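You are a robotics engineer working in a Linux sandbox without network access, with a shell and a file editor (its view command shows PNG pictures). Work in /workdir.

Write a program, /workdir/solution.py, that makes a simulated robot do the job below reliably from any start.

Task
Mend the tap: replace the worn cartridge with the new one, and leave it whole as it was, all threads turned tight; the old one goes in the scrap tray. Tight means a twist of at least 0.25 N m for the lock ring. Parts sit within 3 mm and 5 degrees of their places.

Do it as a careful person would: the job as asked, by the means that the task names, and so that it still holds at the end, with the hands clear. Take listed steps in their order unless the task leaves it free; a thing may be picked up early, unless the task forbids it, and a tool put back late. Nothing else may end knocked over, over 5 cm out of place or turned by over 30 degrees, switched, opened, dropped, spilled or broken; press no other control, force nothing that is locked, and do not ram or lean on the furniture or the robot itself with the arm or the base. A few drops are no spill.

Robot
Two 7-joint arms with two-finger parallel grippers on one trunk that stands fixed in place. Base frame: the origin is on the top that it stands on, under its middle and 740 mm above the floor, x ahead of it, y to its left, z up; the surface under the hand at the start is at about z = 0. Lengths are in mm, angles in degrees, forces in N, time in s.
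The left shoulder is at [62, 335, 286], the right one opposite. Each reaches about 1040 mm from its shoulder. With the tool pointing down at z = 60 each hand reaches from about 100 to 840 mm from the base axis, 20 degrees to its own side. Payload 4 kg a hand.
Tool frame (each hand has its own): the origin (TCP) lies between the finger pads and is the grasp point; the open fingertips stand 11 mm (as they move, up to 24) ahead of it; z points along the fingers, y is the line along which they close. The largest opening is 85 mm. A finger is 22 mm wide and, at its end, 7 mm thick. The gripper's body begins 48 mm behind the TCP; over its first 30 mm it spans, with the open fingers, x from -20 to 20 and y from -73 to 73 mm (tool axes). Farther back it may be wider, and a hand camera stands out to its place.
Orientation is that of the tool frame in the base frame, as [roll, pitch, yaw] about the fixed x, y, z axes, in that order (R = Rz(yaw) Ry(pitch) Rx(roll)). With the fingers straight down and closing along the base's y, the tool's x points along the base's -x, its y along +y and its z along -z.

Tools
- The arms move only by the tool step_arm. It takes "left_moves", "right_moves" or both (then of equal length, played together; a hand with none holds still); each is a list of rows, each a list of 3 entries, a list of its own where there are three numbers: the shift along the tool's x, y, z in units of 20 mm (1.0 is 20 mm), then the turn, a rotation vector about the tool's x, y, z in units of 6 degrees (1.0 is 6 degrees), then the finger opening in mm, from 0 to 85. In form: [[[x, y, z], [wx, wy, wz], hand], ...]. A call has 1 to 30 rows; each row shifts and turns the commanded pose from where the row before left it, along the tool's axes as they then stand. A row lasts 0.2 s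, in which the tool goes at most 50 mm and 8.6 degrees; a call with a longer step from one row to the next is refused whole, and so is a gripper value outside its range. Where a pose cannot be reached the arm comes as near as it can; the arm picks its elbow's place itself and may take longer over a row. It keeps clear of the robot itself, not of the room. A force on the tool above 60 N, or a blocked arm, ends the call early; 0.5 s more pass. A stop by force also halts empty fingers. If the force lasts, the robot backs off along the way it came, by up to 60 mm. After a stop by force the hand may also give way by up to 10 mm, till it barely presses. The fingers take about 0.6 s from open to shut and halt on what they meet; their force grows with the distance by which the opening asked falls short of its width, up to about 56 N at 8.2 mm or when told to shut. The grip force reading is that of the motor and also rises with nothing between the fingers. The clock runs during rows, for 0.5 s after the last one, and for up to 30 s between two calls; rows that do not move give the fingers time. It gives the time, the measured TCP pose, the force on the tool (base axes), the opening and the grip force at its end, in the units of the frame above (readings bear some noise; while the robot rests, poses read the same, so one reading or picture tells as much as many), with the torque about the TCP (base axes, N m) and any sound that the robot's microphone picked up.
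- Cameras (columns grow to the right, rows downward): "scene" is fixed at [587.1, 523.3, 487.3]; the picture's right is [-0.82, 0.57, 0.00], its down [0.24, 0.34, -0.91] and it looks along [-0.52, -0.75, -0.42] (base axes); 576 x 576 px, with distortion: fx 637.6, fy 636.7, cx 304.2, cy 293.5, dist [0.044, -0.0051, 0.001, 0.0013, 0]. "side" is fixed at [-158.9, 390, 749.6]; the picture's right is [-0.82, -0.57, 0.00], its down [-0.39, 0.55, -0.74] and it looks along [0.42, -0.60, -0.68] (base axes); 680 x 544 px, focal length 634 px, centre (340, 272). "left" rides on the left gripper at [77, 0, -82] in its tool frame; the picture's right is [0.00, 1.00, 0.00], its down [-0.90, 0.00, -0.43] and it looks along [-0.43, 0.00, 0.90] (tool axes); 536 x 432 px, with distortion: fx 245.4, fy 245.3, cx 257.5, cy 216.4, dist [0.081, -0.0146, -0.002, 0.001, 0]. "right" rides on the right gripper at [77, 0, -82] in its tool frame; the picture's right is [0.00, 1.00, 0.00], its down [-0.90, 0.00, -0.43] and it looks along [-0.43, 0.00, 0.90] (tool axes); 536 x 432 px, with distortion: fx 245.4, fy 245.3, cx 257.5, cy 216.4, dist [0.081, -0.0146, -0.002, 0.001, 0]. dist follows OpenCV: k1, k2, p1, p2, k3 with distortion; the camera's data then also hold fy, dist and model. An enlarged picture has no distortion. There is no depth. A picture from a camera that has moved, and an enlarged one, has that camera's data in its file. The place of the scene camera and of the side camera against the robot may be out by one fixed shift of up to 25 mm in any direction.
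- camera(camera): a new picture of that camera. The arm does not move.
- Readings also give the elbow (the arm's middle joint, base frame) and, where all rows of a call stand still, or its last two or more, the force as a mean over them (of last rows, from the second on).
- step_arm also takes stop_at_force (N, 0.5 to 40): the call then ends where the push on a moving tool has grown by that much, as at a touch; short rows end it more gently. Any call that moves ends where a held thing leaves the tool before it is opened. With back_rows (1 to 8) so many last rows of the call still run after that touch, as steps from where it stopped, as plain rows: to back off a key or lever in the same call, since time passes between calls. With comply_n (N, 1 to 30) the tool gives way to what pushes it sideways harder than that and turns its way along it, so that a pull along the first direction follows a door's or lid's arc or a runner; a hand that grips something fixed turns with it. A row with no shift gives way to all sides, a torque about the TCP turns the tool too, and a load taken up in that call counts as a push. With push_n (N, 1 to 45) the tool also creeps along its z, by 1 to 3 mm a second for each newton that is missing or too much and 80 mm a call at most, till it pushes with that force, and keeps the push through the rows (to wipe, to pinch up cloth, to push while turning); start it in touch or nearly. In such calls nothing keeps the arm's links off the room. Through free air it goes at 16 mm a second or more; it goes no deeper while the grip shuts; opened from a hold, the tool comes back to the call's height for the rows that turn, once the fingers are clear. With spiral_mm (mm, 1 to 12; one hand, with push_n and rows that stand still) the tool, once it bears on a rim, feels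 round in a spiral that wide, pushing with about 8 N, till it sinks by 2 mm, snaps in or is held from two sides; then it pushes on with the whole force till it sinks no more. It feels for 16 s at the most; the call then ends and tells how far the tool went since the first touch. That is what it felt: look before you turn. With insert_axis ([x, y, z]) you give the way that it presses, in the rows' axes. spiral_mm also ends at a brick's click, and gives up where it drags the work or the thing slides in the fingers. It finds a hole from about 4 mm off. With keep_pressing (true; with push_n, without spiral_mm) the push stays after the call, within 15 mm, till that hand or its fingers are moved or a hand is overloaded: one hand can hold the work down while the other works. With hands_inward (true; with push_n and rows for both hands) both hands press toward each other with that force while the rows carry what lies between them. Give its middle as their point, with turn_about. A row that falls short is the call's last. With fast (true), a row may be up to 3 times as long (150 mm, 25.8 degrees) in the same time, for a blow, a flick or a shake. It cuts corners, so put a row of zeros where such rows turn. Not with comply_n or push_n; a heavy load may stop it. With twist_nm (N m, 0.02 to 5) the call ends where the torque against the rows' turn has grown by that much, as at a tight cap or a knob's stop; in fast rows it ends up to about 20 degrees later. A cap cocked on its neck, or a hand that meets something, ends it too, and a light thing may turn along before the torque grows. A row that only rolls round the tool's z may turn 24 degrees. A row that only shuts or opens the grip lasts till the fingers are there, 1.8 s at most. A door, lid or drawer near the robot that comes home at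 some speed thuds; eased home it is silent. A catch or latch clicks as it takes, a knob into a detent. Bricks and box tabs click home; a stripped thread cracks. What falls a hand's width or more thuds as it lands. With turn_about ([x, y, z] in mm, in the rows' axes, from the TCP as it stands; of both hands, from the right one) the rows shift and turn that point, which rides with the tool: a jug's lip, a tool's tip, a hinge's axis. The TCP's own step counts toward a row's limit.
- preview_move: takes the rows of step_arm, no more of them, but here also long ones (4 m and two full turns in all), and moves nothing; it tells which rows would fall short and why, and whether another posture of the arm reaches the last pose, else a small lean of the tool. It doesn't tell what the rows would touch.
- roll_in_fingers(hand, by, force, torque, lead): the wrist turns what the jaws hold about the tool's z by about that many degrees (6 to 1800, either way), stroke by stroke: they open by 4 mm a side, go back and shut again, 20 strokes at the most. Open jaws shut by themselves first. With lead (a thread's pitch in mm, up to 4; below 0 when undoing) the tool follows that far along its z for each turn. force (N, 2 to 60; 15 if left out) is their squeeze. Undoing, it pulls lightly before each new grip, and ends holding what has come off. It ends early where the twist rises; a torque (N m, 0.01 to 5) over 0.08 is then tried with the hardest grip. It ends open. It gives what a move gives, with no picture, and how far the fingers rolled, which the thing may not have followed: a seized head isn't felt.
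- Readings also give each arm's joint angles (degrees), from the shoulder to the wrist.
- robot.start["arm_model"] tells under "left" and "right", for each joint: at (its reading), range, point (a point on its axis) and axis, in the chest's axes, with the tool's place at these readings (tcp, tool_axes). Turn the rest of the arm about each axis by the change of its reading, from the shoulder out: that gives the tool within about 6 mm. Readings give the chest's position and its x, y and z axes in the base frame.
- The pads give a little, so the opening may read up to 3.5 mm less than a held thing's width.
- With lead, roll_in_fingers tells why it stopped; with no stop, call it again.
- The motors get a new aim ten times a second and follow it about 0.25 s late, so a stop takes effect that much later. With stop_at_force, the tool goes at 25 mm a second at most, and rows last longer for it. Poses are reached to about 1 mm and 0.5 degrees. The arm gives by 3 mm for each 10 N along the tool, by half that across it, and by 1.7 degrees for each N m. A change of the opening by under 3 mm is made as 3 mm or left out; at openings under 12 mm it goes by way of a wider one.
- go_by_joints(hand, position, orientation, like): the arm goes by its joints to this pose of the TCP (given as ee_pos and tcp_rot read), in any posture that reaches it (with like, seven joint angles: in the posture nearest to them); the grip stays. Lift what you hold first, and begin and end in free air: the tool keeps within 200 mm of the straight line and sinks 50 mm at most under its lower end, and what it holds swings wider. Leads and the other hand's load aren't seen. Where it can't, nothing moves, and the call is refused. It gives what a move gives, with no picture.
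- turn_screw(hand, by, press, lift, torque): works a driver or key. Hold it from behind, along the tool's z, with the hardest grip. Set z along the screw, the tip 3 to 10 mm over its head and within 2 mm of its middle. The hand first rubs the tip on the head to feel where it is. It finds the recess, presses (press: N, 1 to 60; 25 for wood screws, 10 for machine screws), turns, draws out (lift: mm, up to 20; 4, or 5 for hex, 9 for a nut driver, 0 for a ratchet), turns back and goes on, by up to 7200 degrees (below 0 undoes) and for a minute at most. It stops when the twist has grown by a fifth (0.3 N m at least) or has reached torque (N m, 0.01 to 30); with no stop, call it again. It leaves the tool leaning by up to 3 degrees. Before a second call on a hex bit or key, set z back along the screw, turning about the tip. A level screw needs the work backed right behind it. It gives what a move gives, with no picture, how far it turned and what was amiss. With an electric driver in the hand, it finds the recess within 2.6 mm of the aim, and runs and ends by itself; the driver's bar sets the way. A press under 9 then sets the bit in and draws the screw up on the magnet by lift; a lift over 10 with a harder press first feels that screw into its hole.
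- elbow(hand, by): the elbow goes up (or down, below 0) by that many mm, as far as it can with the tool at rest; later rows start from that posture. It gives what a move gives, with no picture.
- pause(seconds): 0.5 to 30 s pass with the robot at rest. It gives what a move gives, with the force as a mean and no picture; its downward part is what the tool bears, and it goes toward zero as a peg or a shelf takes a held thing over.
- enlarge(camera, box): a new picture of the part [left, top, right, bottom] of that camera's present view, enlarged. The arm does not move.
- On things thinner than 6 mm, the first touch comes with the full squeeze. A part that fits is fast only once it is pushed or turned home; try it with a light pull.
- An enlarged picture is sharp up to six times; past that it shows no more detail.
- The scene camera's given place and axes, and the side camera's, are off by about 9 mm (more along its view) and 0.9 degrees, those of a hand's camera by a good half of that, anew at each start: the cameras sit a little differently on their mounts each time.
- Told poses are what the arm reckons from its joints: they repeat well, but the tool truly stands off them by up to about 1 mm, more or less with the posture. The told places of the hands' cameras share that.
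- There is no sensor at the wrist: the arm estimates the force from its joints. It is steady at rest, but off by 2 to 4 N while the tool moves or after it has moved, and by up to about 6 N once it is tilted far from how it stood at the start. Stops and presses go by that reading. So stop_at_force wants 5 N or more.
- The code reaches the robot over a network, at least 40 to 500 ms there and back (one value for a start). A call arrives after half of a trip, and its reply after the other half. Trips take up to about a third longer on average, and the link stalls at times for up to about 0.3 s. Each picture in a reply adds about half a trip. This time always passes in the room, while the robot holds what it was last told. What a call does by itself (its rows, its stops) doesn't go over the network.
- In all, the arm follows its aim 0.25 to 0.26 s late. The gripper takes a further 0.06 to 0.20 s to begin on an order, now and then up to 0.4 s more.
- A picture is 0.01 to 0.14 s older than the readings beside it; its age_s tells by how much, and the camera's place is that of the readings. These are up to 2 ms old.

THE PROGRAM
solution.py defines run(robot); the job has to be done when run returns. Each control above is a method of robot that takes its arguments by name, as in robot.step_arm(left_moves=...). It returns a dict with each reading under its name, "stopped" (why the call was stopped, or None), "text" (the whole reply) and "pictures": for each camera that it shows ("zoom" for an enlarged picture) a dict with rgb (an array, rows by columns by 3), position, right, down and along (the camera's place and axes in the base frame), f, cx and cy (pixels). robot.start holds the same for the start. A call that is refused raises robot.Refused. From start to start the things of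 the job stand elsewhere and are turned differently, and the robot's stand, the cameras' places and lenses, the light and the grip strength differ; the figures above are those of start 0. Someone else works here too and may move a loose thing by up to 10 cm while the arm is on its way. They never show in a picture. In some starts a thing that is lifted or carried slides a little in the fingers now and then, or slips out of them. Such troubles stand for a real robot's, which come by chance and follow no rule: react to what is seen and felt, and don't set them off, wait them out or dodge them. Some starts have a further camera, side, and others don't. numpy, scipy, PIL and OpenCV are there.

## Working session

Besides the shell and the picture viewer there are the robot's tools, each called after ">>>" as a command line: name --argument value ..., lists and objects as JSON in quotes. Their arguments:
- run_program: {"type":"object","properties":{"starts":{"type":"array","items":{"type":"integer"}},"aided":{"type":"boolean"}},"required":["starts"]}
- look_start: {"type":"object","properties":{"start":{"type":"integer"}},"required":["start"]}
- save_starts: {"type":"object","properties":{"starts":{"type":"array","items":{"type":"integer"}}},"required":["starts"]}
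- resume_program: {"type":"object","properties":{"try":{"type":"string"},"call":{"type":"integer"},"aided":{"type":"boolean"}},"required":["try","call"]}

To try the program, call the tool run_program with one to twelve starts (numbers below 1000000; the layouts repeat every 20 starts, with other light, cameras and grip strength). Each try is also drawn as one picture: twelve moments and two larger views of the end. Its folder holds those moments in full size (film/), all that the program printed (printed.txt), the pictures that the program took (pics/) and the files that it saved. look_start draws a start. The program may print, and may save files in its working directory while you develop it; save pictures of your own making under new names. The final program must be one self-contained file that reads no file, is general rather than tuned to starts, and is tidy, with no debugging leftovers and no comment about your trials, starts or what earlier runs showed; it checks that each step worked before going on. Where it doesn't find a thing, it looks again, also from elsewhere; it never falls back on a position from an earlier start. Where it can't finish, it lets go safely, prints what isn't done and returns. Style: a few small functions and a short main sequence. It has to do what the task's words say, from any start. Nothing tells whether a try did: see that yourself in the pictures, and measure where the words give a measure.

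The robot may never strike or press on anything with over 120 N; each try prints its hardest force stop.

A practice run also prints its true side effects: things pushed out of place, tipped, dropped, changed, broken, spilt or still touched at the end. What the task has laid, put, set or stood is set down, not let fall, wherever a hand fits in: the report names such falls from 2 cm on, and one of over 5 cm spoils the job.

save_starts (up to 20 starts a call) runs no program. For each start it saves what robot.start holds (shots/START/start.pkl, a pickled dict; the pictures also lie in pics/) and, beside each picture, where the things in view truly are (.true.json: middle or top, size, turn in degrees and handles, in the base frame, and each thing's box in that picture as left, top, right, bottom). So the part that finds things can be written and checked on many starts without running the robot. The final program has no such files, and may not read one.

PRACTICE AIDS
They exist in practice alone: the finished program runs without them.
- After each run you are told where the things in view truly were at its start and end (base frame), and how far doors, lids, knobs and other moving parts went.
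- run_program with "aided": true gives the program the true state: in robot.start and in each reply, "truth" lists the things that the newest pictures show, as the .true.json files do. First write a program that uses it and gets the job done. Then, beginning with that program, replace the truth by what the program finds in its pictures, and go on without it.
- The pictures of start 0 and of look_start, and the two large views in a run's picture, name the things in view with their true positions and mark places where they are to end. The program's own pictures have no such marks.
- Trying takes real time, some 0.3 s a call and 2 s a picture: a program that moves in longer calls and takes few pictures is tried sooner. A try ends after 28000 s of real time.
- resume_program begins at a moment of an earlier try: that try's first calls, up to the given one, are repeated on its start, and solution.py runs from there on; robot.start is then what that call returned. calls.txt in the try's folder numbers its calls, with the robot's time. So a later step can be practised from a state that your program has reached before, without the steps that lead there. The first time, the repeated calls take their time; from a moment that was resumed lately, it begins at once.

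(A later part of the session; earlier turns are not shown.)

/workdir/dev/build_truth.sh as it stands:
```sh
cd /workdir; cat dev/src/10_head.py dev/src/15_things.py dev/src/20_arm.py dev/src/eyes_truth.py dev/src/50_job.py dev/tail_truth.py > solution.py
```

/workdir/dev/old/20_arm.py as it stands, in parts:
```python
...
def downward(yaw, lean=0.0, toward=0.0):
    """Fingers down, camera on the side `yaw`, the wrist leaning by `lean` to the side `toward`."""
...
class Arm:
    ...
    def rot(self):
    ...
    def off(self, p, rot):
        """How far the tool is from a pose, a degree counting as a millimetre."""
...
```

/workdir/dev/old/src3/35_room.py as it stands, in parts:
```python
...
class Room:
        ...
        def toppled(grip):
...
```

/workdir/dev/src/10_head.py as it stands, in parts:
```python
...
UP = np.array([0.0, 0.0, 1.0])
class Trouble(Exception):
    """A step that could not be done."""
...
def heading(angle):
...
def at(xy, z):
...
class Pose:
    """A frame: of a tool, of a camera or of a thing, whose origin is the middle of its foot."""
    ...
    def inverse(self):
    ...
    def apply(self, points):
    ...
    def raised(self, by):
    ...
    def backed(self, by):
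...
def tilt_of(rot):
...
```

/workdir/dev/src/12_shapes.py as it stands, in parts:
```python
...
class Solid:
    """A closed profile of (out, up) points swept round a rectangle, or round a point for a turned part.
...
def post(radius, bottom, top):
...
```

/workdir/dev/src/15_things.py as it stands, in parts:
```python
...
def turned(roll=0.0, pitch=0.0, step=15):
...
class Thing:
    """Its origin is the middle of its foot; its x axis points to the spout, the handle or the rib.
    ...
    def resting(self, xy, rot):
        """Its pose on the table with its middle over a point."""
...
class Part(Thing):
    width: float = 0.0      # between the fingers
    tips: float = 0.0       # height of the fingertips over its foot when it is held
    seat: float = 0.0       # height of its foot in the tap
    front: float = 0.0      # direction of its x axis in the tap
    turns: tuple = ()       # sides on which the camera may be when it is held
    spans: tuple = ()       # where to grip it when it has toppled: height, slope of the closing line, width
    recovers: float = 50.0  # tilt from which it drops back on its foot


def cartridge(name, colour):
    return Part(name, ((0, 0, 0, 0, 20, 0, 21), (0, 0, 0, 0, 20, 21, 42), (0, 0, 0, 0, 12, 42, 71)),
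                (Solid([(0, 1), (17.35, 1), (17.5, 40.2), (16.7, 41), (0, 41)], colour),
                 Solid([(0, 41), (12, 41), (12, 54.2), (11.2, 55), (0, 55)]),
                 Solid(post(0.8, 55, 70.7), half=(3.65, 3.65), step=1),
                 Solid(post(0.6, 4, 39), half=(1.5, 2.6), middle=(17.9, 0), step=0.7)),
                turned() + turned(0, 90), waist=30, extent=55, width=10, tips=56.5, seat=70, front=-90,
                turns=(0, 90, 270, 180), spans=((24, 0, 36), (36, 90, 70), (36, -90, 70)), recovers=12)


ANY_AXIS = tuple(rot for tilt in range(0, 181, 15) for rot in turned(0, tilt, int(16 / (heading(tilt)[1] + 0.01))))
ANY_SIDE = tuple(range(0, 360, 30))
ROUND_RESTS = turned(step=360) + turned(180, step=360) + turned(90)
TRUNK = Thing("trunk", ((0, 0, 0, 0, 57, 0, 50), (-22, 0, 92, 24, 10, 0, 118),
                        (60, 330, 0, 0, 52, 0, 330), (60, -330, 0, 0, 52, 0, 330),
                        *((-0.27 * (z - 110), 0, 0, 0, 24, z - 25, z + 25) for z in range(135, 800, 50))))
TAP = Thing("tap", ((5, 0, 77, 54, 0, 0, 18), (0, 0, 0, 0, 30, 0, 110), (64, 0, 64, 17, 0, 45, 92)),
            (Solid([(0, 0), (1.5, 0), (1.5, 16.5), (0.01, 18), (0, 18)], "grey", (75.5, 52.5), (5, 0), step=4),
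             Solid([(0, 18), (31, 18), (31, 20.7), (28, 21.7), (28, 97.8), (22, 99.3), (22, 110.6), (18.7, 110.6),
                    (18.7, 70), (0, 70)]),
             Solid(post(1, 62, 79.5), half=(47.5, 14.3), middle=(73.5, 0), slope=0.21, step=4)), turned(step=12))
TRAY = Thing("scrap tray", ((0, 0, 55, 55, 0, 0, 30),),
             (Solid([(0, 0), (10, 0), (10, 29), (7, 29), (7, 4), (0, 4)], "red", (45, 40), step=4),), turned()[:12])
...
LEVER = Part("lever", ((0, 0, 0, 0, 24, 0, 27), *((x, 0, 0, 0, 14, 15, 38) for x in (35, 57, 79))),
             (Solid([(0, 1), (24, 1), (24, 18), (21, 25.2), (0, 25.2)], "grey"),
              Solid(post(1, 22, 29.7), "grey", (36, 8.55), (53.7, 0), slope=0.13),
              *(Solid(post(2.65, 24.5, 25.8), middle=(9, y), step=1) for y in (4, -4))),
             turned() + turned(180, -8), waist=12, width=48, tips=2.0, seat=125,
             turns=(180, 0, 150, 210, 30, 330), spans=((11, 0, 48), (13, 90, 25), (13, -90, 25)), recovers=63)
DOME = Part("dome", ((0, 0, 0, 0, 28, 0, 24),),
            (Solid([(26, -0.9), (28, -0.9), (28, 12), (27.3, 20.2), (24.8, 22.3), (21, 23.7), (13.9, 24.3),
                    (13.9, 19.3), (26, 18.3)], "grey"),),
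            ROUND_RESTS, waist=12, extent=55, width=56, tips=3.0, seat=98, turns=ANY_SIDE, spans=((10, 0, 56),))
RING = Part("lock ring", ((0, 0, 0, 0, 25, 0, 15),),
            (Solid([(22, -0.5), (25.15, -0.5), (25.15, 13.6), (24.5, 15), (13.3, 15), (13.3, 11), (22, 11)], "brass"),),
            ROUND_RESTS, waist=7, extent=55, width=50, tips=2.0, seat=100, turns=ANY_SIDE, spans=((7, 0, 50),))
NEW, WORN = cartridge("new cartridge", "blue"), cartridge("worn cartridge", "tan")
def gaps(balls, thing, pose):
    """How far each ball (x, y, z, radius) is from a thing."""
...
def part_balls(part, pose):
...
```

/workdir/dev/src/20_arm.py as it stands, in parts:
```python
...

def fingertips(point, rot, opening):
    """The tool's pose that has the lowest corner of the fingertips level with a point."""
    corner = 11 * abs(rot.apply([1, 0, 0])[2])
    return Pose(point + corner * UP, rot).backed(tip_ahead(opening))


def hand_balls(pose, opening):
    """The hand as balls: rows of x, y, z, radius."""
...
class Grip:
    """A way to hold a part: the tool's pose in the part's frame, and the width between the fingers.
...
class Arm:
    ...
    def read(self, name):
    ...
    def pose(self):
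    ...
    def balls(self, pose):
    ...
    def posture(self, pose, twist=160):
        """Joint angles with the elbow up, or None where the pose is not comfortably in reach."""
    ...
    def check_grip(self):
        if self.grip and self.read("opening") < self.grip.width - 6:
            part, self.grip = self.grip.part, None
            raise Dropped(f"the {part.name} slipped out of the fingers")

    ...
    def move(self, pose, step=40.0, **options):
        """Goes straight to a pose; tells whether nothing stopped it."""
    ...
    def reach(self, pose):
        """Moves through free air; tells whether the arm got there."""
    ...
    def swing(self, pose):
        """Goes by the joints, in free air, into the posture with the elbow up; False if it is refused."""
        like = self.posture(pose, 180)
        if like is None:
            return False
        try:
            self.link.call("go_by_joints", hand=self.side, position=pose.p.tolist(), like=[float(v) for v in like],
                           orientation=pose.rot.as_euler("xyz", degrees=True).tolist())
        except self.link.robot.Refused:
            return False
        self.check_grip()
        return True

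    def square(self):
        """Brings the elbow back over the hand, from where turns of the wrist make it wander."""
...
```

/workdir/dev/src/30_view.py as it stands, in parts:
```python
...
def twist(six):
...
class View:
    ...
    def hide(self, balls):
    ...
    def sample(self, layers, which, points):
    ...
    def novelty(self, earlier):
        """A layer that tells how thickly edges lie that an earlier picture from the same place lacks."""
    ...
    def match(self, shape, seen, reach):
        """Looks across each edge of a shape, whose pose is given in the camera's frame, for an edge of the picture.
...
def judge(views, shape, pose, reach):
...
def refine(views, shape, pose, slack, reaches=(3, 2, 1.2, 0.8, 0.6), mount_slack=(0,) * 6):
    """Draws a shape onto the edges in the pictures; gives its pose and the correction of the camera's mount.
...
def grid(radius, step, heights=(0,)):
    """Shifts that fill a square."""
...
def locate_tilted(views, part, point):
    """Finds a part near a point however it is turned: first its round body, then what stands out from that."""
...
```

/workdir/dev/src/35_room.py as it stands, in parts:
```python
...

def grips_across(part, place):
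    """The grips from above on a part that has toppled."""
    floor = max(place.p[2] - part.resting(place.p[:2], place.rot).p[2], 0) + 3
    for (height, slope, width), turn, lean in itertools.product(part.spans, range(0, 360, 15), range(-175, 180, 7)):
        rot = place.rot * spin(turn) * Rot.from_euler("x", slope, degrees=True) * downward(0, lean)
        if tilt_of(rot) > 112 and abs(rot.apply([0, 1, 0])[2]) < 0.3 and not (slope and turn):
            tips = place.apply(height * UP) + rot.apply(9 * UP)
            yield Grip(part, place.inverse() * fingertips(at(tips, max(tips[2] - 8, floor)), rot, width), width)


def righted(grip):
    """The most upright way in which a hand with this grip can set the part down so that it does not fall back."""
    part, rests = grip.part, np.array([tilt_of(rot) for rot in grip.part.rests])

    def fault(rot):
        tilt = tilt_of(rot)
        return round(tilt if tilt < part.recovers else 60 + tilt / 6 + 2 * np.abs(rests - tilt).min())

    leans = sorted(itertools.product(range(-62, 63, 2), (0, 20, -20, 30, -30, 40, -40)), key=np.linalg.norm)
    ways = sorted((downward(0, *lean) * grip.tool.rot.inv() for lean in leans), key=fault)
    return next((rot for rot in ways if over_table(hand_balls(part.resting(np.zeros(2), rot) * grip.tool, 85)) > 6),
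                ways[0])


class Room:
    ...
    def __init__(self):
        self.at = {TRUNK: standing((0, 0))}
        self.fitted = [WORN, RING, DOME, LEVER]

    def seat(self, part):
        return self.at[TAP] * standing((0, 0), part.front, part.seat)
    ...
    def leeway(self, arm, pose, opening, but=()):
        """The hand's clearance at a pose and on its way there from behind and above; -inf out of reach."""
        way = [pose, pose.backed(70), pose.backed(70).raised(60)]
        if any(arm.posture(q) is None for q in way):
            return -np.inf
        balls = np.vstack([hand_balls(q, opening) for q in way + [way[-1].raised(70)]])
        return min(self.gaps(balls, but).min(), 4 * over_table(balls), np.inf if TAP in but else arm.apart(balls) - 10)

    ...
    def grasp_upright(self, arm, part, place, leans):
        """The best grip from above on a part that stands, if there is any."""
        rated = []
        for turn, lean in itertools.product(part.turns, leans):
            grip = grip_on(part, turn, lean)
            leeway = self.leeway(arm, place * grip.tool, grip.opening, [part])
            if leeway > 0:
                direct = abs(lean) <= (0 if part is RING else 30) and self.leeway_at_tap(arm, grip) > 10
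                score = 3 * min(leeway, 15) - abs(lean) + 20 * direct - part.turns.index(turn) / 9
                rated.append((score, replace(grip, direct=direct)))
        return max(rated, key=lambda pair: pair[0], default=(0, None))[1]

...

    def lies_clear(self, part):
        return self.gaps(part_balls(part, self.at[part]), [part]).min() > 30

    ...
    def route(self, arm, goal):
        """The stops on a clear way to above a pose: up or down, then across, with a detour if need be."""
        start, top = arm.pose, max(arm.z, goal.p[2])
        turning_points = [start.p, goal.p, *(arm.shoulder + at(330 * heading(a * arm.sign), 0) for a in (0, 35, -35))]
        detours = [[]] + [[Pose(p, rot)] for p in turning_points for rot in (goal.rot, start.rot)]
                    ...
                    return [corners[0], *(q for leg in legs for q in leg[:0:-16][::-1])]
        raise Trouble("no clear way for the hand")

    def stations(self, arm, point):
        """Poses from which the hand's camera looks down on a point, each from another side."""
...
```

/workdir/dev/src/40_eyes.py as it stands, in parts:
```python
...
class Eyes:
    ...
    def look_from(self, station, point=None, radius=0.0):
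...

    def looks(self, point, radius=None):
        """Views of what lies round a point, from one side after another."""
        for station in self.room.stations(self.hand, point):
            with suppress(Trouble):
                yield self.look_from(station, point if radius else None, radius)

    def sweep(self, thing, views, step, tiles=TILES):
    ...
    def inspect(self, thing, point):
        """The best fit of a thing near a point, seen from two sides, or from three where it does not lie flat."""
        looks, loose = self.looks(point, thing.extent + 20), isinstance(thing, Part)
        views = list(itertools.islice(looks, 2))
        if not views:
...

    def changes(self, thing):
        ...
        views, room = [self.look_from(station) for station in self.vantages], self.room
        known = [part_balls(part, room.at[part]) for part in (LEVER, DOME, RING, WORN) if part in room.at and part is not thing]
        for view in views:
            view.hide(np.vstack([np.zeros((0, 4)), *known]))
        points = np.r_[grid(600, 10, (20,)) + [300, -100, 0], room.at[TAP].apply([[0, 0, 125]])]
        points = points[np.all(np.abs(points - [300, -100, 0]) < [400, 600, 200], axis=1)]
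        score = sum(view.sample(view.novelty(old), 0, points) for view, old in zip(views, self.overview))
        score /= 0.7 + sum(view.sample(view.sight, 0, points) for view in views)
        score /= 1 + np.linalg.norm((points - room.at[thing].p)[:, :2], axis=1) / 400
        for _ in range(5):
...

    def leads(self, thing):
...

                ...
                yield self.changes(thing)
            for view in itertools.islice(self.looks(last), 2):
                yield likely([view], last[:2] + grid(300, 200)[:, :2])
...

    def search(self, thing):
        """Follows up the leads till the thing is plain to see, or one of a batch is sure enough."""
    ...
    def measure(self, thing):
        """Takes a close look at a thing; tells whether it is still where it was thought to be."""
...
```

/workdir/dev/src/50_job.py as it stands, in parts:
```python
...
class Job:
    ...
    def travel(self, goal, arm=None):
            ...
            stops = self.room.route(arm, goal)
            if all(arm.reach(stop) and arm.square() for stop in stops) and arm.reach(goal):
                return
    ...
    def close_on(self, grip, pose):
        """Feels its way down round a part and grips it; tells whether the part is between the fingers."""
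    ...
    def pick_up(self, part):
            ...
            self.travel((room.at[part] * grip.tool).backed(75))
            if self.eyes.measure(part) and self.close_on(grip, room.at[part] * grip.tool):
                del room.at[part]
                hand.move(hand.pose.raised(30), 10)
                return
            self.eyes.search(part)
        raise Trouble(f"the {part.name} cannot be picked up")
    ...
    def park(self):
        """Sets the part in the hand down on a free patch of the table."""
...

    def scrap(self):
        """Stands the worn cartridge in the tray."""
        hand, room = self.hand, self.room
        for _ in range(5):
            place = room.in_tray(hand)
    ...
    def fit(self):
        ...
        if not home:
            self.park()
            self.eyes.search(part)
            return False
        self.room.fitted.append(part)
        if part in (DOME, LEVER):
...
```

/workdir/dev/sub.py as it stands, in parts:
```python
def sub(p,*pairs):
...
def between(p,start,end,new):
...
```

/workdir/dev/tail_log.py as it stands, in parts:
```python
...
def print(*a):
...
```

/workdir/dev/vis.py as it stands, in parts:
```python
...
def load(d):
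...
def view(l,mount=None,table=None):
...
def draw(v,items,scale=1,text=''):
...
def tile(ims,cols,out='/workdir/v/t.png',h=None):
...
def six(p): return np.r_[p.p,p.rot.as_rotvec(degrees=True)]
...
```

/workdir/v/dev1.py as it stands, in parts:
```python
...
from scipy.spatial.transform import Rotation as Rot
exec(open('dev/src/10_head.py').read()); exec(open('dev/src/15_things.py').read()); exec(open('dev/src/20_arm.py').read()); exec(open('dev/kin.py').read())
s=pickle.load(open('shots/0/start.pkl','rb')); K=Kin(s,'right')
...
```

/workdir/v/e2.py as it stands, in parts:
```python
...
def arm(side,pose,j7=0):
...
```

```bash
cd /workdir; grep -n -A14 "grasp worn cartridge" runs/027_start5/log.txt | cut -c1-220 | tail -48; cat v/geom.json | head -c 1500
```

```text
131-   inspect worn cartridge at [ 125. -125.   20.] 0.13 -88 [ 107.4 -122.9   42.9   75.5  158.4] TRUE [120.0, -272.0, 17.0] 134.0 tilt 90 cpu 19 pic 81
132-   swing 1132.4 [57.0, -19.0, 0.0, 113.0, -0.0, 85.0, 78.0]
133-   inspect worn cartridge at [ 135. -255.   20.] 0.8 168 [ 146.8 -248.4   19.    70.2   91.4] TRUE [120.0, -272.0, 17.0] 134.0 tilt 90 cpu 2 pic 84
134:   grasp worn cartridge width 36 turn -15 lean 119 world lean 31 direct False leeway 7 righted 90 cpu 0
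135-   measure worn cartridge True 0.74 [ 145.7 -248.4   19.    69.2   91.4] TRUE [120.0, -272.0, 17.0] 134.0 tilt 90 cpu 0 pic 86
136-    1154.1 {'stop_at_force': 8} [ 136.9 -262.4   30.3] -129 [-0.2  1.4  1.3] 0.12
137-   swing 1172.2 [59.0, 25.0, -1.0, 46.0, 1.0, 109.0, 30.0]
138-   LANDED worn cartridge [120.0, -272.0, 17.0] rel [-120.2  120.5   17. ] yaw 134.0 tilt 90 leads [ 125. -125.   20.] [ 135. -255.   20.] [ 365. -465.   20.] [  55. -115.   20.] [ 475. -495.   20.] pic 87
139-   swing 1191.9 [58.0, -12.0, -2.0, 89.0, -0.0, 103.0, -78.0]
140-   inspect worn cartridge at [ 125. -125.   20.] 0.13 -116 [ 100.9 -134.3   29.6 -108.8  153.9] TRUE [120.0, -272.0, 17.0] 134.0 tilt 90 cpu 18 pic 90
141-   swing 1243.4 [57.0, -18.0, -0.0, 113.0, 0.0, 85.0, 77.0]
142-   inspect worn cartridge at [ 135. -255.   20.] 0.78 160 [ 146.6 -248.4   18.8   81.2   91.9] TRUE [120.0, -272.0, 17.0] 134.0 tilt 90 cpu 2 pic 93
143:   grasp worn cartridge width 36 turn -15 lean 126 world lean 37 direct False leeway 12 righted 90 cpu 0
144-   measure worn cartridge True 0.72 [ 145.3 -248.6   18.8   79.5   91.9] TRUE [120.0, -272.0, 17.0] 134.0 tilt 90 cpu 0 pic 95
145-    1262.7 {'stop_at_force': 8} [ 137.4 -260.4   30.6] -127 [0.1 1.4 2.9] 0.17
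146-   swing 1280.2 [58.0, 25.0, -2.0, 45.0, 1.0, 109.0, 30.0]
147-   LANDED worn cartridge [120.0, -272.0, 17.0] rel [-120.2  120.5   17. ] yaw 134.0 tilt 90 leads [ 135. -255.   20.] [ 115. -145.   20.] [ 365. -475.   20.] [ 475. -495.   20.] [  45. -145.   20.] pic 96
148-   inspect worn cartridge at [ 135. -255.   20.] 0.82 176 [ 146.8 -248.4   18.6   57.7   91.5] TRUE [120.0, -272.0, 17.0] 134.0 tilt 90 cpu 2 pic 99
149:   grasp worn cartridge width 36 turn -15 lean 119 world lean 31 direct False leeway 7 righted 90 cpu 0
150-   measure worn cartridge True 0.71 [ 145.6 -248.3   18.6   56.6   91.5] TRUE [120.0, -272.0, 17.0] 134.0 tilt 90 cpu 0 pic 101
151-    1329.8 {'stop_at_force': 8} [ 136.3 -262.5   30.3] -129 [0.6 1.2 2.7] 0.06
152-   swing 1352.7 [51.0, -4.0, -3.0, 82.0, -0.0, 101.0, 126.0]
153-   LANDED worn cartridge [120.0, -272.0, 17.0] rel [-120.2  120.5   17. ] yaw 134.0 tilt 90 leads [ 135. -255.   20.] [ 115. -135.   20.] [ 365. -465.   20.] [  55. -115.   20.] [ 475. -495.   20.] pic 102
154-   inspect worn cartridge at [ 135. -255.   20.] 0.79 161 [ 147.  -248.3   19.    57.5   91.6] TRUE [120.0, -272.0, 17.0] 134.0 tilt 90 cpu 2 pic 105
155:   grasp worn cartridge width 36 turn -15 lean 119 world lean 31 direct False leeway 7 righted 90 cpu 0
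156-   measure worn cartridge True 0.74 [ 145.3 -248.1   19.    56.4   91.6] TRUE [120.0, -272.0, 17.0] 134.0 tilt 90 cpu 0 pic 107
157-    1392.6 {'stop_at_force': 8} [ 136.4 -262.6   30.3] -129 [0.5 1.4 2.9] 0.29
158-   swing 1414.9 [53.0, -3.0, -2.0, 82.0, -0.0, 102.0, 125.0]
159-   LANDED worn cartridge [120.0, -272.0, 17.0] rel [-120.2  120.5   17. ] yaw 134.0 tilt 90 leads [ 135. -255.   20.] [ 115. -115.   20.] [ 365. -475.   20.] [ 475. -495.   20.] [  55. -115.   20.] pic 108
160-   inspect worn cartridge at [ 135. -255.   20.] 0.78 158 [ 146.9 -248.4   18.4   67.5   91.7] TRUE [120.0, -272.0, 17.0] 134.0 tilt 90 cpu 2 pic 111
161:   grasp worn cartridge width 36 turn -15 lean 119 world lean 31 direct False leeway 7 righted 90 cpu 0
162-   measure worn cartridge True 0.74 [ 145.5 -248.4   18.4   66.2   91.7] TRUE [120.0, -272.0, 17.0] 134.0 tilt 90 cpu 0 pic 113
163-    1452.7 {'stop_at_force': 8} [ 135.1 -263.4   30.3] -129 [0.4 2.3 2. ] 0.46
164-   swing 1476.6 [53.0, -4.0, -2.0, 82.0, 0.0, 102.0, 125.0]
165-   LANDED worn cartridge [120.0, -272.0, 17.0] rel [-120.2  120.5   17. ] yaw 134.0 tilt 90 leads [ 125. -125.   20.] [ 135. -255.   20.] [ 365. -475.   20.] [ 475. -495.   20.] [  65. -115.   20.] pic 114
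166-   swing 1487.3 [59.0, -12.0, -2.0, 89.0, -0.0, 103.0, -78.0]
167-   inspect worn cartridge at [ 125. -125.   20.] 0.13 -89 [ 107.3 -122.9   43.6   75.8  158.1] TRUE [120.0, -272.0, 17.0] 134.0 tilt 90 cpu 18 pic 117
168-   swing 1537.4 [57.0, -18.0, -0.0, 113.0, -0.0, 85.0, 78.0]
169-   inspect worn cartridge at [ 135. -255.   20.] 0.82 174 [ 147.  -248.7   18.6   15.8   91.5] TRUE [120.0, -272.0, 17.0] 134.0 tilt 90 cpu 2 pic 120
170:   grasp worn cartridge width 36 turn 15 lean 119 world lean 31 direct False leeway 6 righted 90 cpu 0
171-   measure worn cartridge True 0.62 [ 145.4 -248.7   18.6   14.    91.5] TRUE [120.0, -272.0, 17.0] 134.0 tilt 90 cpu 0 pic 122
172-    1550.0 {'stop_at_force': 8} [ 130.3 -256.9   30.5] -147 [0.  0.7 2.5] 0.17
173-   LANDED worn cartridge [120.0, -272.0, 17.0] rel [-120.2  120.5   17. ] yaw 134.0 tilt 90 leads [ 125. -125.   20.] [ 135. -255.   20.] [ 365. -465.   20.] [ 475. -495.   20.] [  65. -115.   20.] pic 123
174-   swing 1582.5 [56.0, -8.0, -2.0, 85.0, -0.0, 102.0, 27.0]
175-   inspect worn cartridge at [ 125. -125.   20.] 0.14 -86 [ 107.1 -122.9   43.    77.   158.4] TRUE [120.0, -272.0, 17.0] 134.0 tilt 90 cpu 16 pic 126
176-   inspect worn cartridge at [ 135. -255.   20.] 0.77 155 [ 146.7 -248.3   19.    78.9   91.8] TRUE [120.0, -272.0, 17.0] 134.0 tilt 90 cpu 2 pic 129
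177-Stopped: the worn cartridge cannot be picked up. Not done: scrap the worn cartridge, fit the new cartridge, fit the lock ring, fit the dome, fit the lever
178-withdraw 1632.2 call 821
{"pm": 5.024, "rr1": 24.485, "rz1": 13.243, "px": 75.503, "py": 52.545, "pz": 17.591, "fr": 30.98, "fz": 20.365, "br": 28.03, "bz": 97.409, "nr": 22.066, "nz": 110.296, "bore": 18.665, "sx": 120.845, "sw": 14.322, "sz": 79.133, "ss": 0.21, "st": 13.296, "capr": 20.944, "capz": 24.886, "hubr": 23.944, "hubz": 17.52, "hub0": 0.968, "dotx": 8.976, "doty": 3.995, "dotr": 2.651, "dotz": 25.456, "h0": 17.728, "h1": 89.718, "hw": 8.547, "hz": 29.306, "hs": 0.125, "ht": 2.259, "dr": 28.023, "dz": 11.632, "dr1": 27.334, "dz1": 19.853, "dr2": 24.816, "dz2": 21.941, "dh": 13.895, "dtop": 23.957, "d0": -1.324, "dhz": 18.959, "rr": 25.15, "rz": 14.572, "rh": 13.273, "rhz": 10.685, "r0": -0.925, "cr": 17.475, "cz": 40.17, "c0": 1.053, "kr": 12.034, "kz": 54.077, "tw": 3.677, "tz": 70.308, "ribx": 19.41, "ribw": 2.609, "rib0": 3.717, "rib1": 38.649, "tx": 42.894, "ty": 38.377, "tr": 9.306, "tz_": 33.004, "tri": 7.527}
```

```bash
cd /workdir; export OMP_NUM_THREADS=1 OPENBLAS_NUM_THREADS=1; cat > v/e5.py <<'E'
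import sys; sys.path.insert(0,'/workdir/dev')
from vis import *
from dataclasses import replace
cases=[]
for run,g,pt in (('027_start3',(20,21,22),(425,135,20)),('027_start8',(22,23,24),(195,-115,20)),('027_start14',(20,21,22),(145,-85,20))):
    log=load('/workdir/runs/'+run); views=[view(log[i]) for i in g]
    f=locate_tilted(views,LEVER,np.array(pt,float)); cases.append((views,f.pose)); print(run,f.share,f.pose.p,f.pose.rot.as_euler('xyz',degrees=True),log[g[0]]['truth']['tap lever'])
pickle.dump([six(p) for v,p in cases],open('/workdir/v/side.pkl','wb'))
def shape(b,t,sl,hl=36,mx=53.7): return (LEVER.shape[0],Solid(post(1,b,t),'grey',(hl,8.55),(mx,0),slope=sl),*LEVER.shape[2:])
for sl in (0.11,0.13,0.15):
  for b in (22,23,24):
    for t in (28.7,29.7,30.7):
        s=shape(b,t,sl); print(sl,b,t,[round(judge(v,s,refine(v,s,p,(1,1,1,2,2,2),(1.5,1,0.8,0.6))[0],0.6).share,2) for v,p in cases])
E
python3 v/e5.py
```

```text
027_start3 0.5920245398773006 [413.02 142.18  24.2 ] [91.51 11.05 79.19] {'name': 'tap lever', 'centre': [438.0, 171.0, 19.0], 'size': [115.0, 48.0, 37.0], 'yaw': -100.0, 'tilt': 90, 'foot_top_z': [-13.0, 51.0]}
027_start8 0.5796064400715564 [ 202.26 -131.49   40.6 ] [-92.   -54.33  30.96] {'name': 'tap lever', 'centre': [211.0, -107.0, 69.0], 'size': [115.0, 48.0, 37.0], 'yaw': -151.0, 'tilt': 90, 'foot_top_z': [8.0, 130.0]}
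027_start14 0.6718995290423861 [145.9  -94.86  24.94] [  90.17   12.48 -144.69] {'name': 'tap lever', 'centre': [108.0, -98.0, 19.0], 'size': [115.0, 48.0, 37.0], 'yaw': 35.0, 'tilt': 90, 'foot_top_z': [-13.0, 51.0]}
0.11 22 28.7 [np.float64(0.53), np.float64(0.53), np.float64(0.58)]
0.11 22 29.7 [np.float64(0.55), np.float64(0.47), np.float64(0.6)]
0.11 22 30.7 [np.float64(0.52), np.float64(0.42), np.float64(0.59)]
0.11 23 28.7 [np.float64(0.57), np.float64(0.52), np.float64(0.6)]
0.11 23 29.7 [np.float64(0.57), np.float64(0.53), np.float64(0.61)]
0.11 23 30.7 [np.float64(0.55), np.float64(0.45), np.float64(0.59)]
0.11 24 28.7 [np.float64(0.55), np.float64(0.53), np.float64(0.64)]
0.11 24 29.7 [np.float64(0.59), np.float64(0.55), np.float64(0.65)]
0.11 24 30.7 [np.float64(0.56), np.float64(0.5), np.float64(0.61)]
0.13 22 28.7 [np.float64(0.55), np.float64(0.53), np.float64(0.63)]
0.13 22 29.7 [np.float64(0.52), np.float64(0.5), np.float64(0.62)]
0.13 22 30.7 [np.float64(0.53), np.float64(0.47), np.float64(0.61)]
0.13 23 28.7 [np.float64(0.57), np.float64(0.58), np.float64(0.62)]
0.13 23 29.7 [np.float64(0.62), np.float64(0.57), np.float64(0.6)]
0.13 23 30.7 [np.float64(0.55), np.float64(0.47), np.float64(0.6)]
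0.13 24 28.7 [np.float64(0.62), np.float64(0.53), np.float64(0.67)]
0.13 24 29.7 [np.float64(0.61), np.float64(0.57), np.float64(0.64)]
0.13 24 30.7 [np.float64(0.61), np.float64(0.55), np.float64(0.58)]
0.15 22 28.7 [np.float64(0.53), np.float64(0.47), np.float64(0.66)]
0.15 22 29.7 [np.float64(0.52), np.float64(0.5), np.float64(0.65)]
0.15 22 30.7 [np.float64(0.52), np.float64(0.42), np.float64(0.63)]
0.15 23 28.7 [np.float64(0.59), np.float64(0.51), np.float64(0.64)]
0.15 23 29.7 [np.float64(0.58), np.float64(0.54), np.float64(0.65)]
0.15 23 30.7 [np.float64(0.54), np.float64(0.51), np.float64(0.6)]
0.15 24 28.7 [np.float64(0.64), np.float64(0.55), np.float64(0.69)]
0.15 24 29.7 [np.float64(0.6), np.float64(0.57), np.float64(0.61)]
0.15 24 30.7 [np.float64(0.62), np.float64(0.57), np.float64(0.63)]
```

```bash
cd /workdir; export OMP_NUM_THREADS=1 OPENBLAS_NUM_THREADS=1; cat > v/e6.py <<'E'
import sys; sys.path.insert(0,'/workdir/dev')
from vis import *
log=load('/workdir/runs/027_start5')
l=log[86]; v=view(l); place=twist(np.array(l['at']['worn cartridge'])); print(l['tool'].p,l['rot'],l['call'],l['opening'],l['tool'].backed(-75).p)
goal=l['tool'].backed(-75); b=hand_balls(goal,60); print(b[:10])
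ims=[draw(v,[(WORN.shape,place)],2), draw(view(log[84]),[(WORN.shape,place)],2)]
tile(ims,2,h=500)
E
python3 v/e6.py; ls runs/027_start5; grep -n "115[0-9]\.\|114[0-9]\." runs/027_start5/calls.txt | cut -c1-200
```

```text
[ 173.3 -252.2   90.5] [162.4, -26.5, -127.6] 577 60.1 [ 135.87 -263.64   26.52]
[[ 109.93 -237.91   22.21    6.  ]
 [ 114.92 -236.39   30.74    6.  ]
 [ 103.38 -246.42   27.56    6.  ]
 [ 108.37 -244.89   36.1     6.  ]
 [ 116.92 -232.77   52.37   16.  ]
 [ 122.86 -225.59   71.06   20.  ]
 [ 133.5  -220.1    92.81   21.  ]
 [ 165.51 -260.42  184.45   27.  ]
 [ 155.69 -284.73    3.81    6.  ]
 [ 160.68 -283.2    12.34    6.  ]]
calls.txt
film
film.png
log.json
log.txt
pics
printed.txt
solution.py
573:573 1140.5 s step_arm
574:574 1144.4 s step_arm
575:575 1148.2 s step_arm
576:576 1150.1 s step_arm
577:577 1150.2 s enlarge
578:578 1151.7 s step_arm
579:579 1154.1 s step_arm
580:580 1155.8 s step_arm
581:581 1157.8 s step_arm
582:582 1159.6 s step_arm
```

View /workdir/v/t.png

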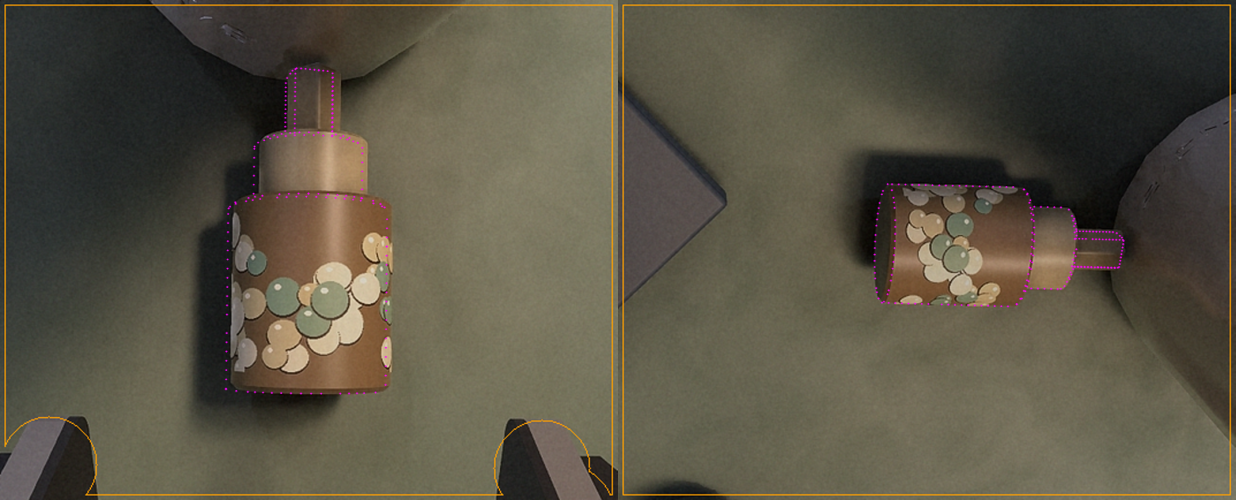

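```bash
cd /workdir; grep -h "inspect" runs/02[4-7]_*/log.txt | sed -E 's/ cpu.*//; s/\[ +/[/g; s/  +/ /g' | awk '{print}' | python3 -c "
import sys,re
rows=[]
for l in sys.stdin:
    m=re.match(r' ?inspect (.*) at \[(.*?)\] ([\d.]+) (-?\d+) (.*)',l); 
    if m: rows.append((float(m[3]),m[1],m[4],m[5]))
for r in sorted(rows):
    if 0.33<r[0]<0.76: print(*r)
print(len(rows))"
```

```text
0.34 lever -21 [206.4 -118.2 44.8 -30.3 95.4] TRUE [211.0, -107.0, 69.0] -151.0 tilt 90
0.37 dome -32 [340.7 -282. 15.9 -1.1 160. ] err [-40.3 106. 15.9 95.9]
0.38 dome -17 [337.8 -280.6 15.9 179.5 156.3] err [47.8 -279.6 -83.1 93.5]
0.39 dome -13 [342.2 -280.3 20.5 59.7 165.2] TRUE [308.0, 121.0, 12.0] -7.0 tilt 180
0.39 dome -5 [340.9 -281.8 15.6 -3.9 159. ] TRUE [308.0, 121.0, 12.0] -7.0 tilt 180
0.39 lever -6 [295.7 -136.9 7.9 -178.1 82.3] TRUE [211.0, -107.0, 69.0] -151.0 tilt 90
0.39 lever -7 [451.5 251. 32.4 -113.1 77.8] TRUE [438.0, 171.0, 19.0] -100.0 tilt 90
0.42 lever 11 [165.7 -88.7 26.7 -147.4 99.2] TRUE [108.0, -98.0, 19.0] 35.0 tilt 90
0.47 lever 41 [292.2 55.3 124.6 90.3 145.9] TRUE [438.0, 171.0, 19.0] -100.0 tilt 90
0.47 lever 41 [292.3 4.4 124.3 87.2 144.1] TRUE [108.0, -98.0, 19.0] 35.0 tilt 90
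0.47 lever 49 [244.7 -152.3 126.2 79.6 163.5] err [101.3 -181.8 126.2 80.6]
0.49 dome 55 [405.4 -286.7 25.9 -96.4 97.8] err [24.4 101.3 25.9 0.6]
0.49 lever 43 [321. 56.9 19.5 -110. 102.8] TRUE [108.0, -98.0, 19.0] 35.0 tilt 90
0.51 dome 59 [148. -91.1 23.5 46.3 89.5] TRUE [297.0, -14.0, 124.0] -99.0 tilt 39
0.51 dome 72 [403.6 -265.9 3.9 104.5 92.9] TRUE [308.0, 121.0, 12.0] -7.0 tilt 180
0.51 dome 83 [155.5 -143.3 38.6 -169.6 120.7] TRUE [170.0, -141.0, 22.0] -95.0 tilt 147
0.52 dome 75 [405.1 -266. 3.2 114.6 92.9] err [115.1 -265. -95.8 28.6]
0.52 lever 56 [237.5 -142.6 117.9 128.8 134. ] TRUE [211.0, -107.0, 69.0] -151.0 tilt 90
0.53 dome 81 [300. -105.9 43.8 -79.8 84.7] err [10. -155.9 -55.2 -85.8]
0.55 dome 95 [299.8 -105.6 42.8 -80.6 85.4] TRUE [290.0, 49.0, 116.0] -90.0 tilt 8
0.57 dome 102 [293.8 -134.1 5.7 -73.9 102.8] TRUE [290.0, 49.0, 116.0] -90.0 tilt 8
0.58 dome 110 [293.8 -134. 6. -72.3 102.4] err [3.8 -184. -93. -78.3]
0.58 lever 100 [202.3 -131.5 40.6 31. 91.2] TRUE [211.0, -107.0, 69.0] -151.0 tilt 90
0.59 lever 103 [202. -131.5 40.9 30. 90.9] TRUE [211.0, -107.0, 69.0] -151.0 tilt 90
0.59 lever 125 [413. 142.2 24.2 79.2 91.5] TRUE [438.0, 171.0, 19.0] -100.0 tilt 90
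0.62 scrap tray 130 [268.6 243.9 0. 89.8 0. ] err [-1.4 -1.1 0. -0.2]
0.64 scrap tray 135 [268.7 294.3 0. 89.6 0. ] err [-0.3 -0.7 0. -0.4]
0.65 scrap tray 142 [269.5 293.8 0. 89.9 0. ] err [-0.5 -1.2 0. -0.1]
0.66 worn cartridge 174 [353.3 -411.8 21.4 -97.5 89.5] TRUE [388.0, -421.0, 19.0] -105.0 tilt 90
0.67 lever 173 [145.9 -94.9 24.9 -144.7 90.2] TRUE [108.0, -98.0, 19.0] 35.0 tilt 90
0.67 lever 174 [145.7 -95.2 24.6 -145.4 90.6] TRUE [108.0, -98.0, 19.0] 35.0 tilt 90
0.68 scrap tray 154 [268.7 292.6 0. 89.3 0. ] err [-0.3 -2.4 0. -0.7]
0.68 scrap tray 160 [268.5 245.6 0. 89.8 0. ] err [-1.5 0.6 0. -0.2]
0.69 scrap tray 165 [268.7 292.5 0. 89.5 0. ] err [-0.3 -2.5 0. -0.5]
0.7 scrap tray 168 [269.6 292.5 0. 89.6 0. ] err [-0.4 -2.5 0. -0.4]
0.71 scrap tray 174 [268.5 292.4 0. 89.5 0. ] err [-0.5 -2.6 0. -0.5]
0.72 scrap tray 180 [269.5 292.5 0. 89.7 0. ] err [-0.5 -2.5 0. -0.3]
0.72 scrap tray 184 [269.5 295.2 0. 89.9 0. ] err [-0.5 0.2 0. -0.1]
0.75 scrap tray 203 [218.8 97.1 0. 90.2 0. ] err [-1.2 2.1 0. 0.2]
121
```

```bash
cd /workdir; cp -r dev/src dev/old/src4; cat > /tmp/ed.py <<'E'
import sys; sys.path.insert(0,'/workdir/dev')
from sub import *
sub('src/15_things.py',
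('''    spans: tuple = ()       # where to grip it when it has toppled: height, slope of the closing line, width
''','''    spans: tuple = ()       # where to grip it when it has toppled: x, height, width, lines along which to close
'''),
('''def cartridge(name, colour):''','''ANY_AXIS = tuple(rot for tilt in range(0, 181, 15) for rot in turned(0, tilt, int(16 / (heading(tilt)[1] + 0.01))))
ANY_SIDE = tuple(range(0, 360, 30))
ROUND_RESTS = turned(step=360) + turned(180, step=360) + turned(90)
RADIAL, ACROSS, AXIAL = turned(), turned(step=180), turned(90, step=360) + turned(-90, step=360)


def cartridge(name, colour):'''),
('''spans=((24, 0, 36), (36, 90, 70), (36, -90, 70)), recovers=12)


ANY_AXIS = tuple(rot for tilt in range(0, 181, 15) for rot in turned(0, tilt, int(16 / (heading(tilt)[1] + 0.01))))
ANY_SIDE = tuple(range(0, 360, 30))
ROUND_RESTS = turned(step=360) + turned(180, step=360) + turned(90)
''','''spans=((0, 24, 36, RADIAL), (0, 36, 70, AXIAL)), recovers=12)


'''),
('''TRAY = Thing("scrap tray", ((0, 0, 55, 55, 0, 0, 30),),''','''UNDER_SPOUT = Thing("space under the spout", ((76, 0, 50, 16, 0, 0, 50),))
TRAY = Thing("scrap tray", ((51, 0, 4, 55, 0, 0, 30), (-51, 0, 4, 55, 0, 0, 30),
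                            (0, 51, 55, 4, 0, 0, 30), (0, -51, 55, 4, 0, 0, 30)),'''),
('post(1, 22, 29.7), "grey"','post(1, 24, 29.4), "grey"'),
('''             turned() + turned(180, -8), waist=12, width=48, tips=2.0, seat=125,
             turns=(180, 0, 150, 210, 30, 330), spans=((11, 0, 48), (13, 90, 25), (13, -90, 25)), recovers=63)''',
'''             turned() + turned(180, -8) + turned(90, 12) + turned(-90, 12),
             waist=12, width=48, tips=2.0, seat=125, turns=(180, 0, 150, 210, 30, 330), recovers=63,
             spans=((0, 11, 48, RADIAL), (0, 13, 25, AXIAL), (60, 31, 19, ACROSS), (60, 28, 6, AXIAL)))'''),
('spans=((10, 0, 56),))','spans=((0, 10, 56, RADIAL),))'),
('spans=((7, 0, 50),))','spans=((0, 7, 50, RADIAL),))'))
sub('src/20_arm.py',
('self.read("opening") < self.grip.width - 6:','self.read("opening") < max(self.grip.width - 6, self.grip.width / 2):'))
between('src/35_room.py','def grips_across','def righted','''def grips_across(part, place):
    """The grips from above on a part that has toppled."""
    floor = max(place.p[2] - part.resting(place.p[:2], place.rot).p[2], 0) + 3
    for x, height, width, lines in part.spans:
        for line, lean in itertools.product(lines, range(-175, 180, 7)):
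            rot = place.rot * line * downward(0, lean)
            if tilt_of(rot) > 112 and slant_of(rot) < 0.3:
                tips = place.apply([x, 0, height]) + rot.apply(9 * UP)
                tips[2] = max(tips[2] - 8, floor + (width / 2 + 15) * slant_of(rot))
                yield Grip(part, place.inverse() * fingertips(tips, rot, width), width)


''')
sub('src/20_arm.py',('''def fingertips(''','''def slant_of(rot):
    """The sine of the slope of the line along which the fingers close."""
    return abs(rot.apply([0, 1, 0])[2])


def fingertips('''))
sub('src/35_room.py',
('''        self.fitted = [WORN, RING, DOME, LEVER]
''','''        self.fitted = [WORN, RING, DOME, LEVER]
        self.failed = []
'''),
('''        if any(arm.posture(q) is None for q in way):
            return -np.inf
''','''        if any(arm.posture(q) is None for q in way) or any(pose.off(q) < 15 for q in self.failed):
            return -np.inf
'''),
('''            if leeway > 0:
                rot, slant = righted(grip), abs(pose.rot.apply([0, 1, 0])[2])
                ease = min(tilt_of(pose.rot), tilt_of(rot * grip.tool.rot)) / 2 - 100 * slant
                rated.append((3 * min(leeway, 15) + ease - tilt_of(rot), grip))''',
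'''            if leeway > -7:
                rot = righted(grip)
                ease = min(tilt_of(pose.rot), tilt_of(rot * grip.tool.rot)) / 2 - 100 * slant_of(pose.rot)
                risk = 100 * (leeway < 0) + 40 * (grip.width < 20)
                rated.append((3 * min(leeway, 15) + ease - risk - tilt_of(rot), grip))'''),
('''    def lies_clear(self, part):''','''    def way_up(self, arm):
        """The nearest pose from which the part in the hand can be lifted without catching under the spout."""
        poses = (Pose(arm.pose.p + shift, arm.pose.rot) for shift in sorted(grid(105, 10, (6,)), key=np.linalg.norm))
        return next(q for q in poses if gaps(arm.balls(q), UNDER_SPOUT, self.at[TAP]).min() > 0)

    def lies_clear(self, part):'''),
('''"""The stops on a clear way to above a pose: up or down, then across, with a detour if need be."""''','''"""The stops on a clear way, if any, to above a pose: up or down, then across, with a detour if need be."""'''),
('''        raise Trouble("no clear way for the hand")
''','''        return []
'''))
sub('src/50_job.py',
('if all(arm.reach(stop)','if stops and all(arm.reach(stop)'),
('''                return True
        hand.move(pose.backed(70), 15)
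''','''                return True
        hand.move(pose.backed(70), 15)
'''),
('''            if self.eyes.measure(part) and self.close_on(grip, room.at[part] * grip.tool):
                del room.at[part]
                hand.move(hand.pose.raised(30), 10)
                return
            self.eyes.search(part)''','''            if self.eyes.measure(part):
                if self.close_on(grip, room.at[part] * grip.tool):
                    del room.at[part]
                    hand.move(room.way_up(hand), 5)
                    hand.move(hand.pose.raised(25), 10)
                    return
                room.failed.append(room.at[part] * grip.tool)
            self.eyes.search(part)'''),
('''        """Stands the worn cartridge in the tray."""
        hand, room = self.hand, self.room
''','''        """Stands the worn cartridge in the tray, or sets it down for a better grip and says False."""
        hand, room = self.hand, self.room
        if hand.grip.width != WORN.width:
            return self.shift_grip()
'''),
('''    def scrap(self):''','''    def shift_grip(self):
        """Sets the part down so that it can be taken afresh."""
        part = self.hand.grip.part
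        self.park()
        self.eyes.search(part)
        return False

    def scrap(self):'''),
('''            self.park()
            self.eyes.search(part)
            return False
        self.room.fitted''','''            return self.shift_grip()
        self.room.fitted'''))
sub('src/40_eyes.py',
('''    def looks(self, point, radius=None):
        """Views of what lies round a point, from one side after another."""
        for station in self.room.stations(self.hand, point):
            with suppress(Trouble):
                yield self.look_from(station, point if radius else None, radius)
''','''    def blot_out(self, view, thing):
        """Hides the loose parts whose places are known, but for the one that is sought."""
        for part, place in self.room.at.items():
            if isinstance(part, Part) and part is not thing:
                view.hide(part_balls(part, place))
        return view

    def looks(self, thing, point, radius=None):
        """Views of what lies round a point, from one side after another."""
        for station in self.room.stations(self.hand, point):
            with suppress(Trouble):
                yield self.blot_out(self.look_from(station, point if radius else None, radius), thing)
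'''),
('self.looks(point, thing.extent + 20)','self.looks(thing, point, thing.extent + 20)'),
('self.looks(last)','self.looks(thing, last)'),
('''        known = [part_balls(part, room.at[part]) for part in (LEVER, DOME, RING, WORN) if part in room.at and part is not thing]
        for view in views:
            view.hide(np.vstack([np.zeros((0, 4)), *known]))
''',''),
('''        score = sum(view.sample(view.novelty(old), 0, points) for view, old in zip(views, self.overview))
        score /= 0.7 + sum(view.sample(view.sight, 0, points) for view in views)
''','''        sightings = sum(view.sample(view.sight, 0, points) for view in views)
        views = [self.blot_out(view, thing) for view in views]
        score = sum(view.sample(view.novelty(old), 0, points) for view, old in zip(views, self.overview))
        score /= 0.7 + sightings
'''))
E
python3 /tmp/ed.py && bash dev/build.sh log dev/tail_drop.py; cat v/e2.py
```

```text
1592 solution.py
import sys; sys.path.insert(0,'/workdir/dev')
from vis import *
log=load('/workdir/runs/025_start122'); l=log[-1]
room=Room(); room.at.update({PARTS[n]:twist(np.array(v)) for n,v in l['at'].items() if n in PARTS}); room.fitted=[WORN,RING]
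class L: reading={}
def arm(side,pose,j7=0):
    a=Arm(L,side); L.reading.update({f'{side}_ee_pos':pose.p,f'{side}_tcp_rot':pose.rot.as_euler('xyz',degrees=True),f'{side}_joint angles':a.posture(pose,180),f'{side}_opening':85,f'{side}_elbow':a.shoulder+[0,0,400]}); return a
other=arm('left',REST['left'])
for part,rot in ((DOME,turned(180)[0]),(RING,turned(180)[0]),(LEVER,turned(180,-8)[3]),(LEVER,turned(180,-8)[9]),(NEW,turned(0,90)[0]),(NEW,turned(0,90)[7]),(NEW,turned(0,90)[14])):
    keep=dict(room.at); room.at.pop(DOME,None); room.at.pop(part,None)
    place=part.resting(np.array([298.,-344]),rot); a=arm('right',l['tool'])
    for stage in range(4):
        t=time.time(); room.at[part]=place; g=room.grasp(a,part,place)
        if g is None: print('none'); break
        if g.direct: break
        p=place*g.tool; a.opening=g.opening; a.grip=None
        try: r1=len(room.route(a,other,p.backed(75)))
        except Trouble: r1='FAIL'
        del room.at[part]; a=arm('right',p.raised(30)); a.grip=g; t1=time.time()-t
        new=room.spot(a,lambda b:True); q=new*g.tool
        try: r2=len(room.route(a,other,q.raised(45)))
        except Trouble: r2='FAIL'
        a=arm('right',q.backed(75)); room.at[part]=new
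        try: r3=len(room.route(a,other,next(room.stations(a,new.p))))
        except Trouble: r3='FAIL'
        a=arm('right',next(room.stations(a,new.p)))
        print(part.name,'tilt',round(tilt_of(place.rot)),'w',g.width,'lean',round(180-tilt_of(p.rot)),'-> tilt',round(tilt_of(new.rot)),'lean',round(180-tilt_of(q.rot)),'at',part.middle(new),'routes',r1,r2,r3,f'cpu {t1:.0f} {time.time()-t-t1:.0f}')
        place=new if tilt_of(new.rot)>part.recovers else standing(new.p,new.yaw)
    room.at=keep
```

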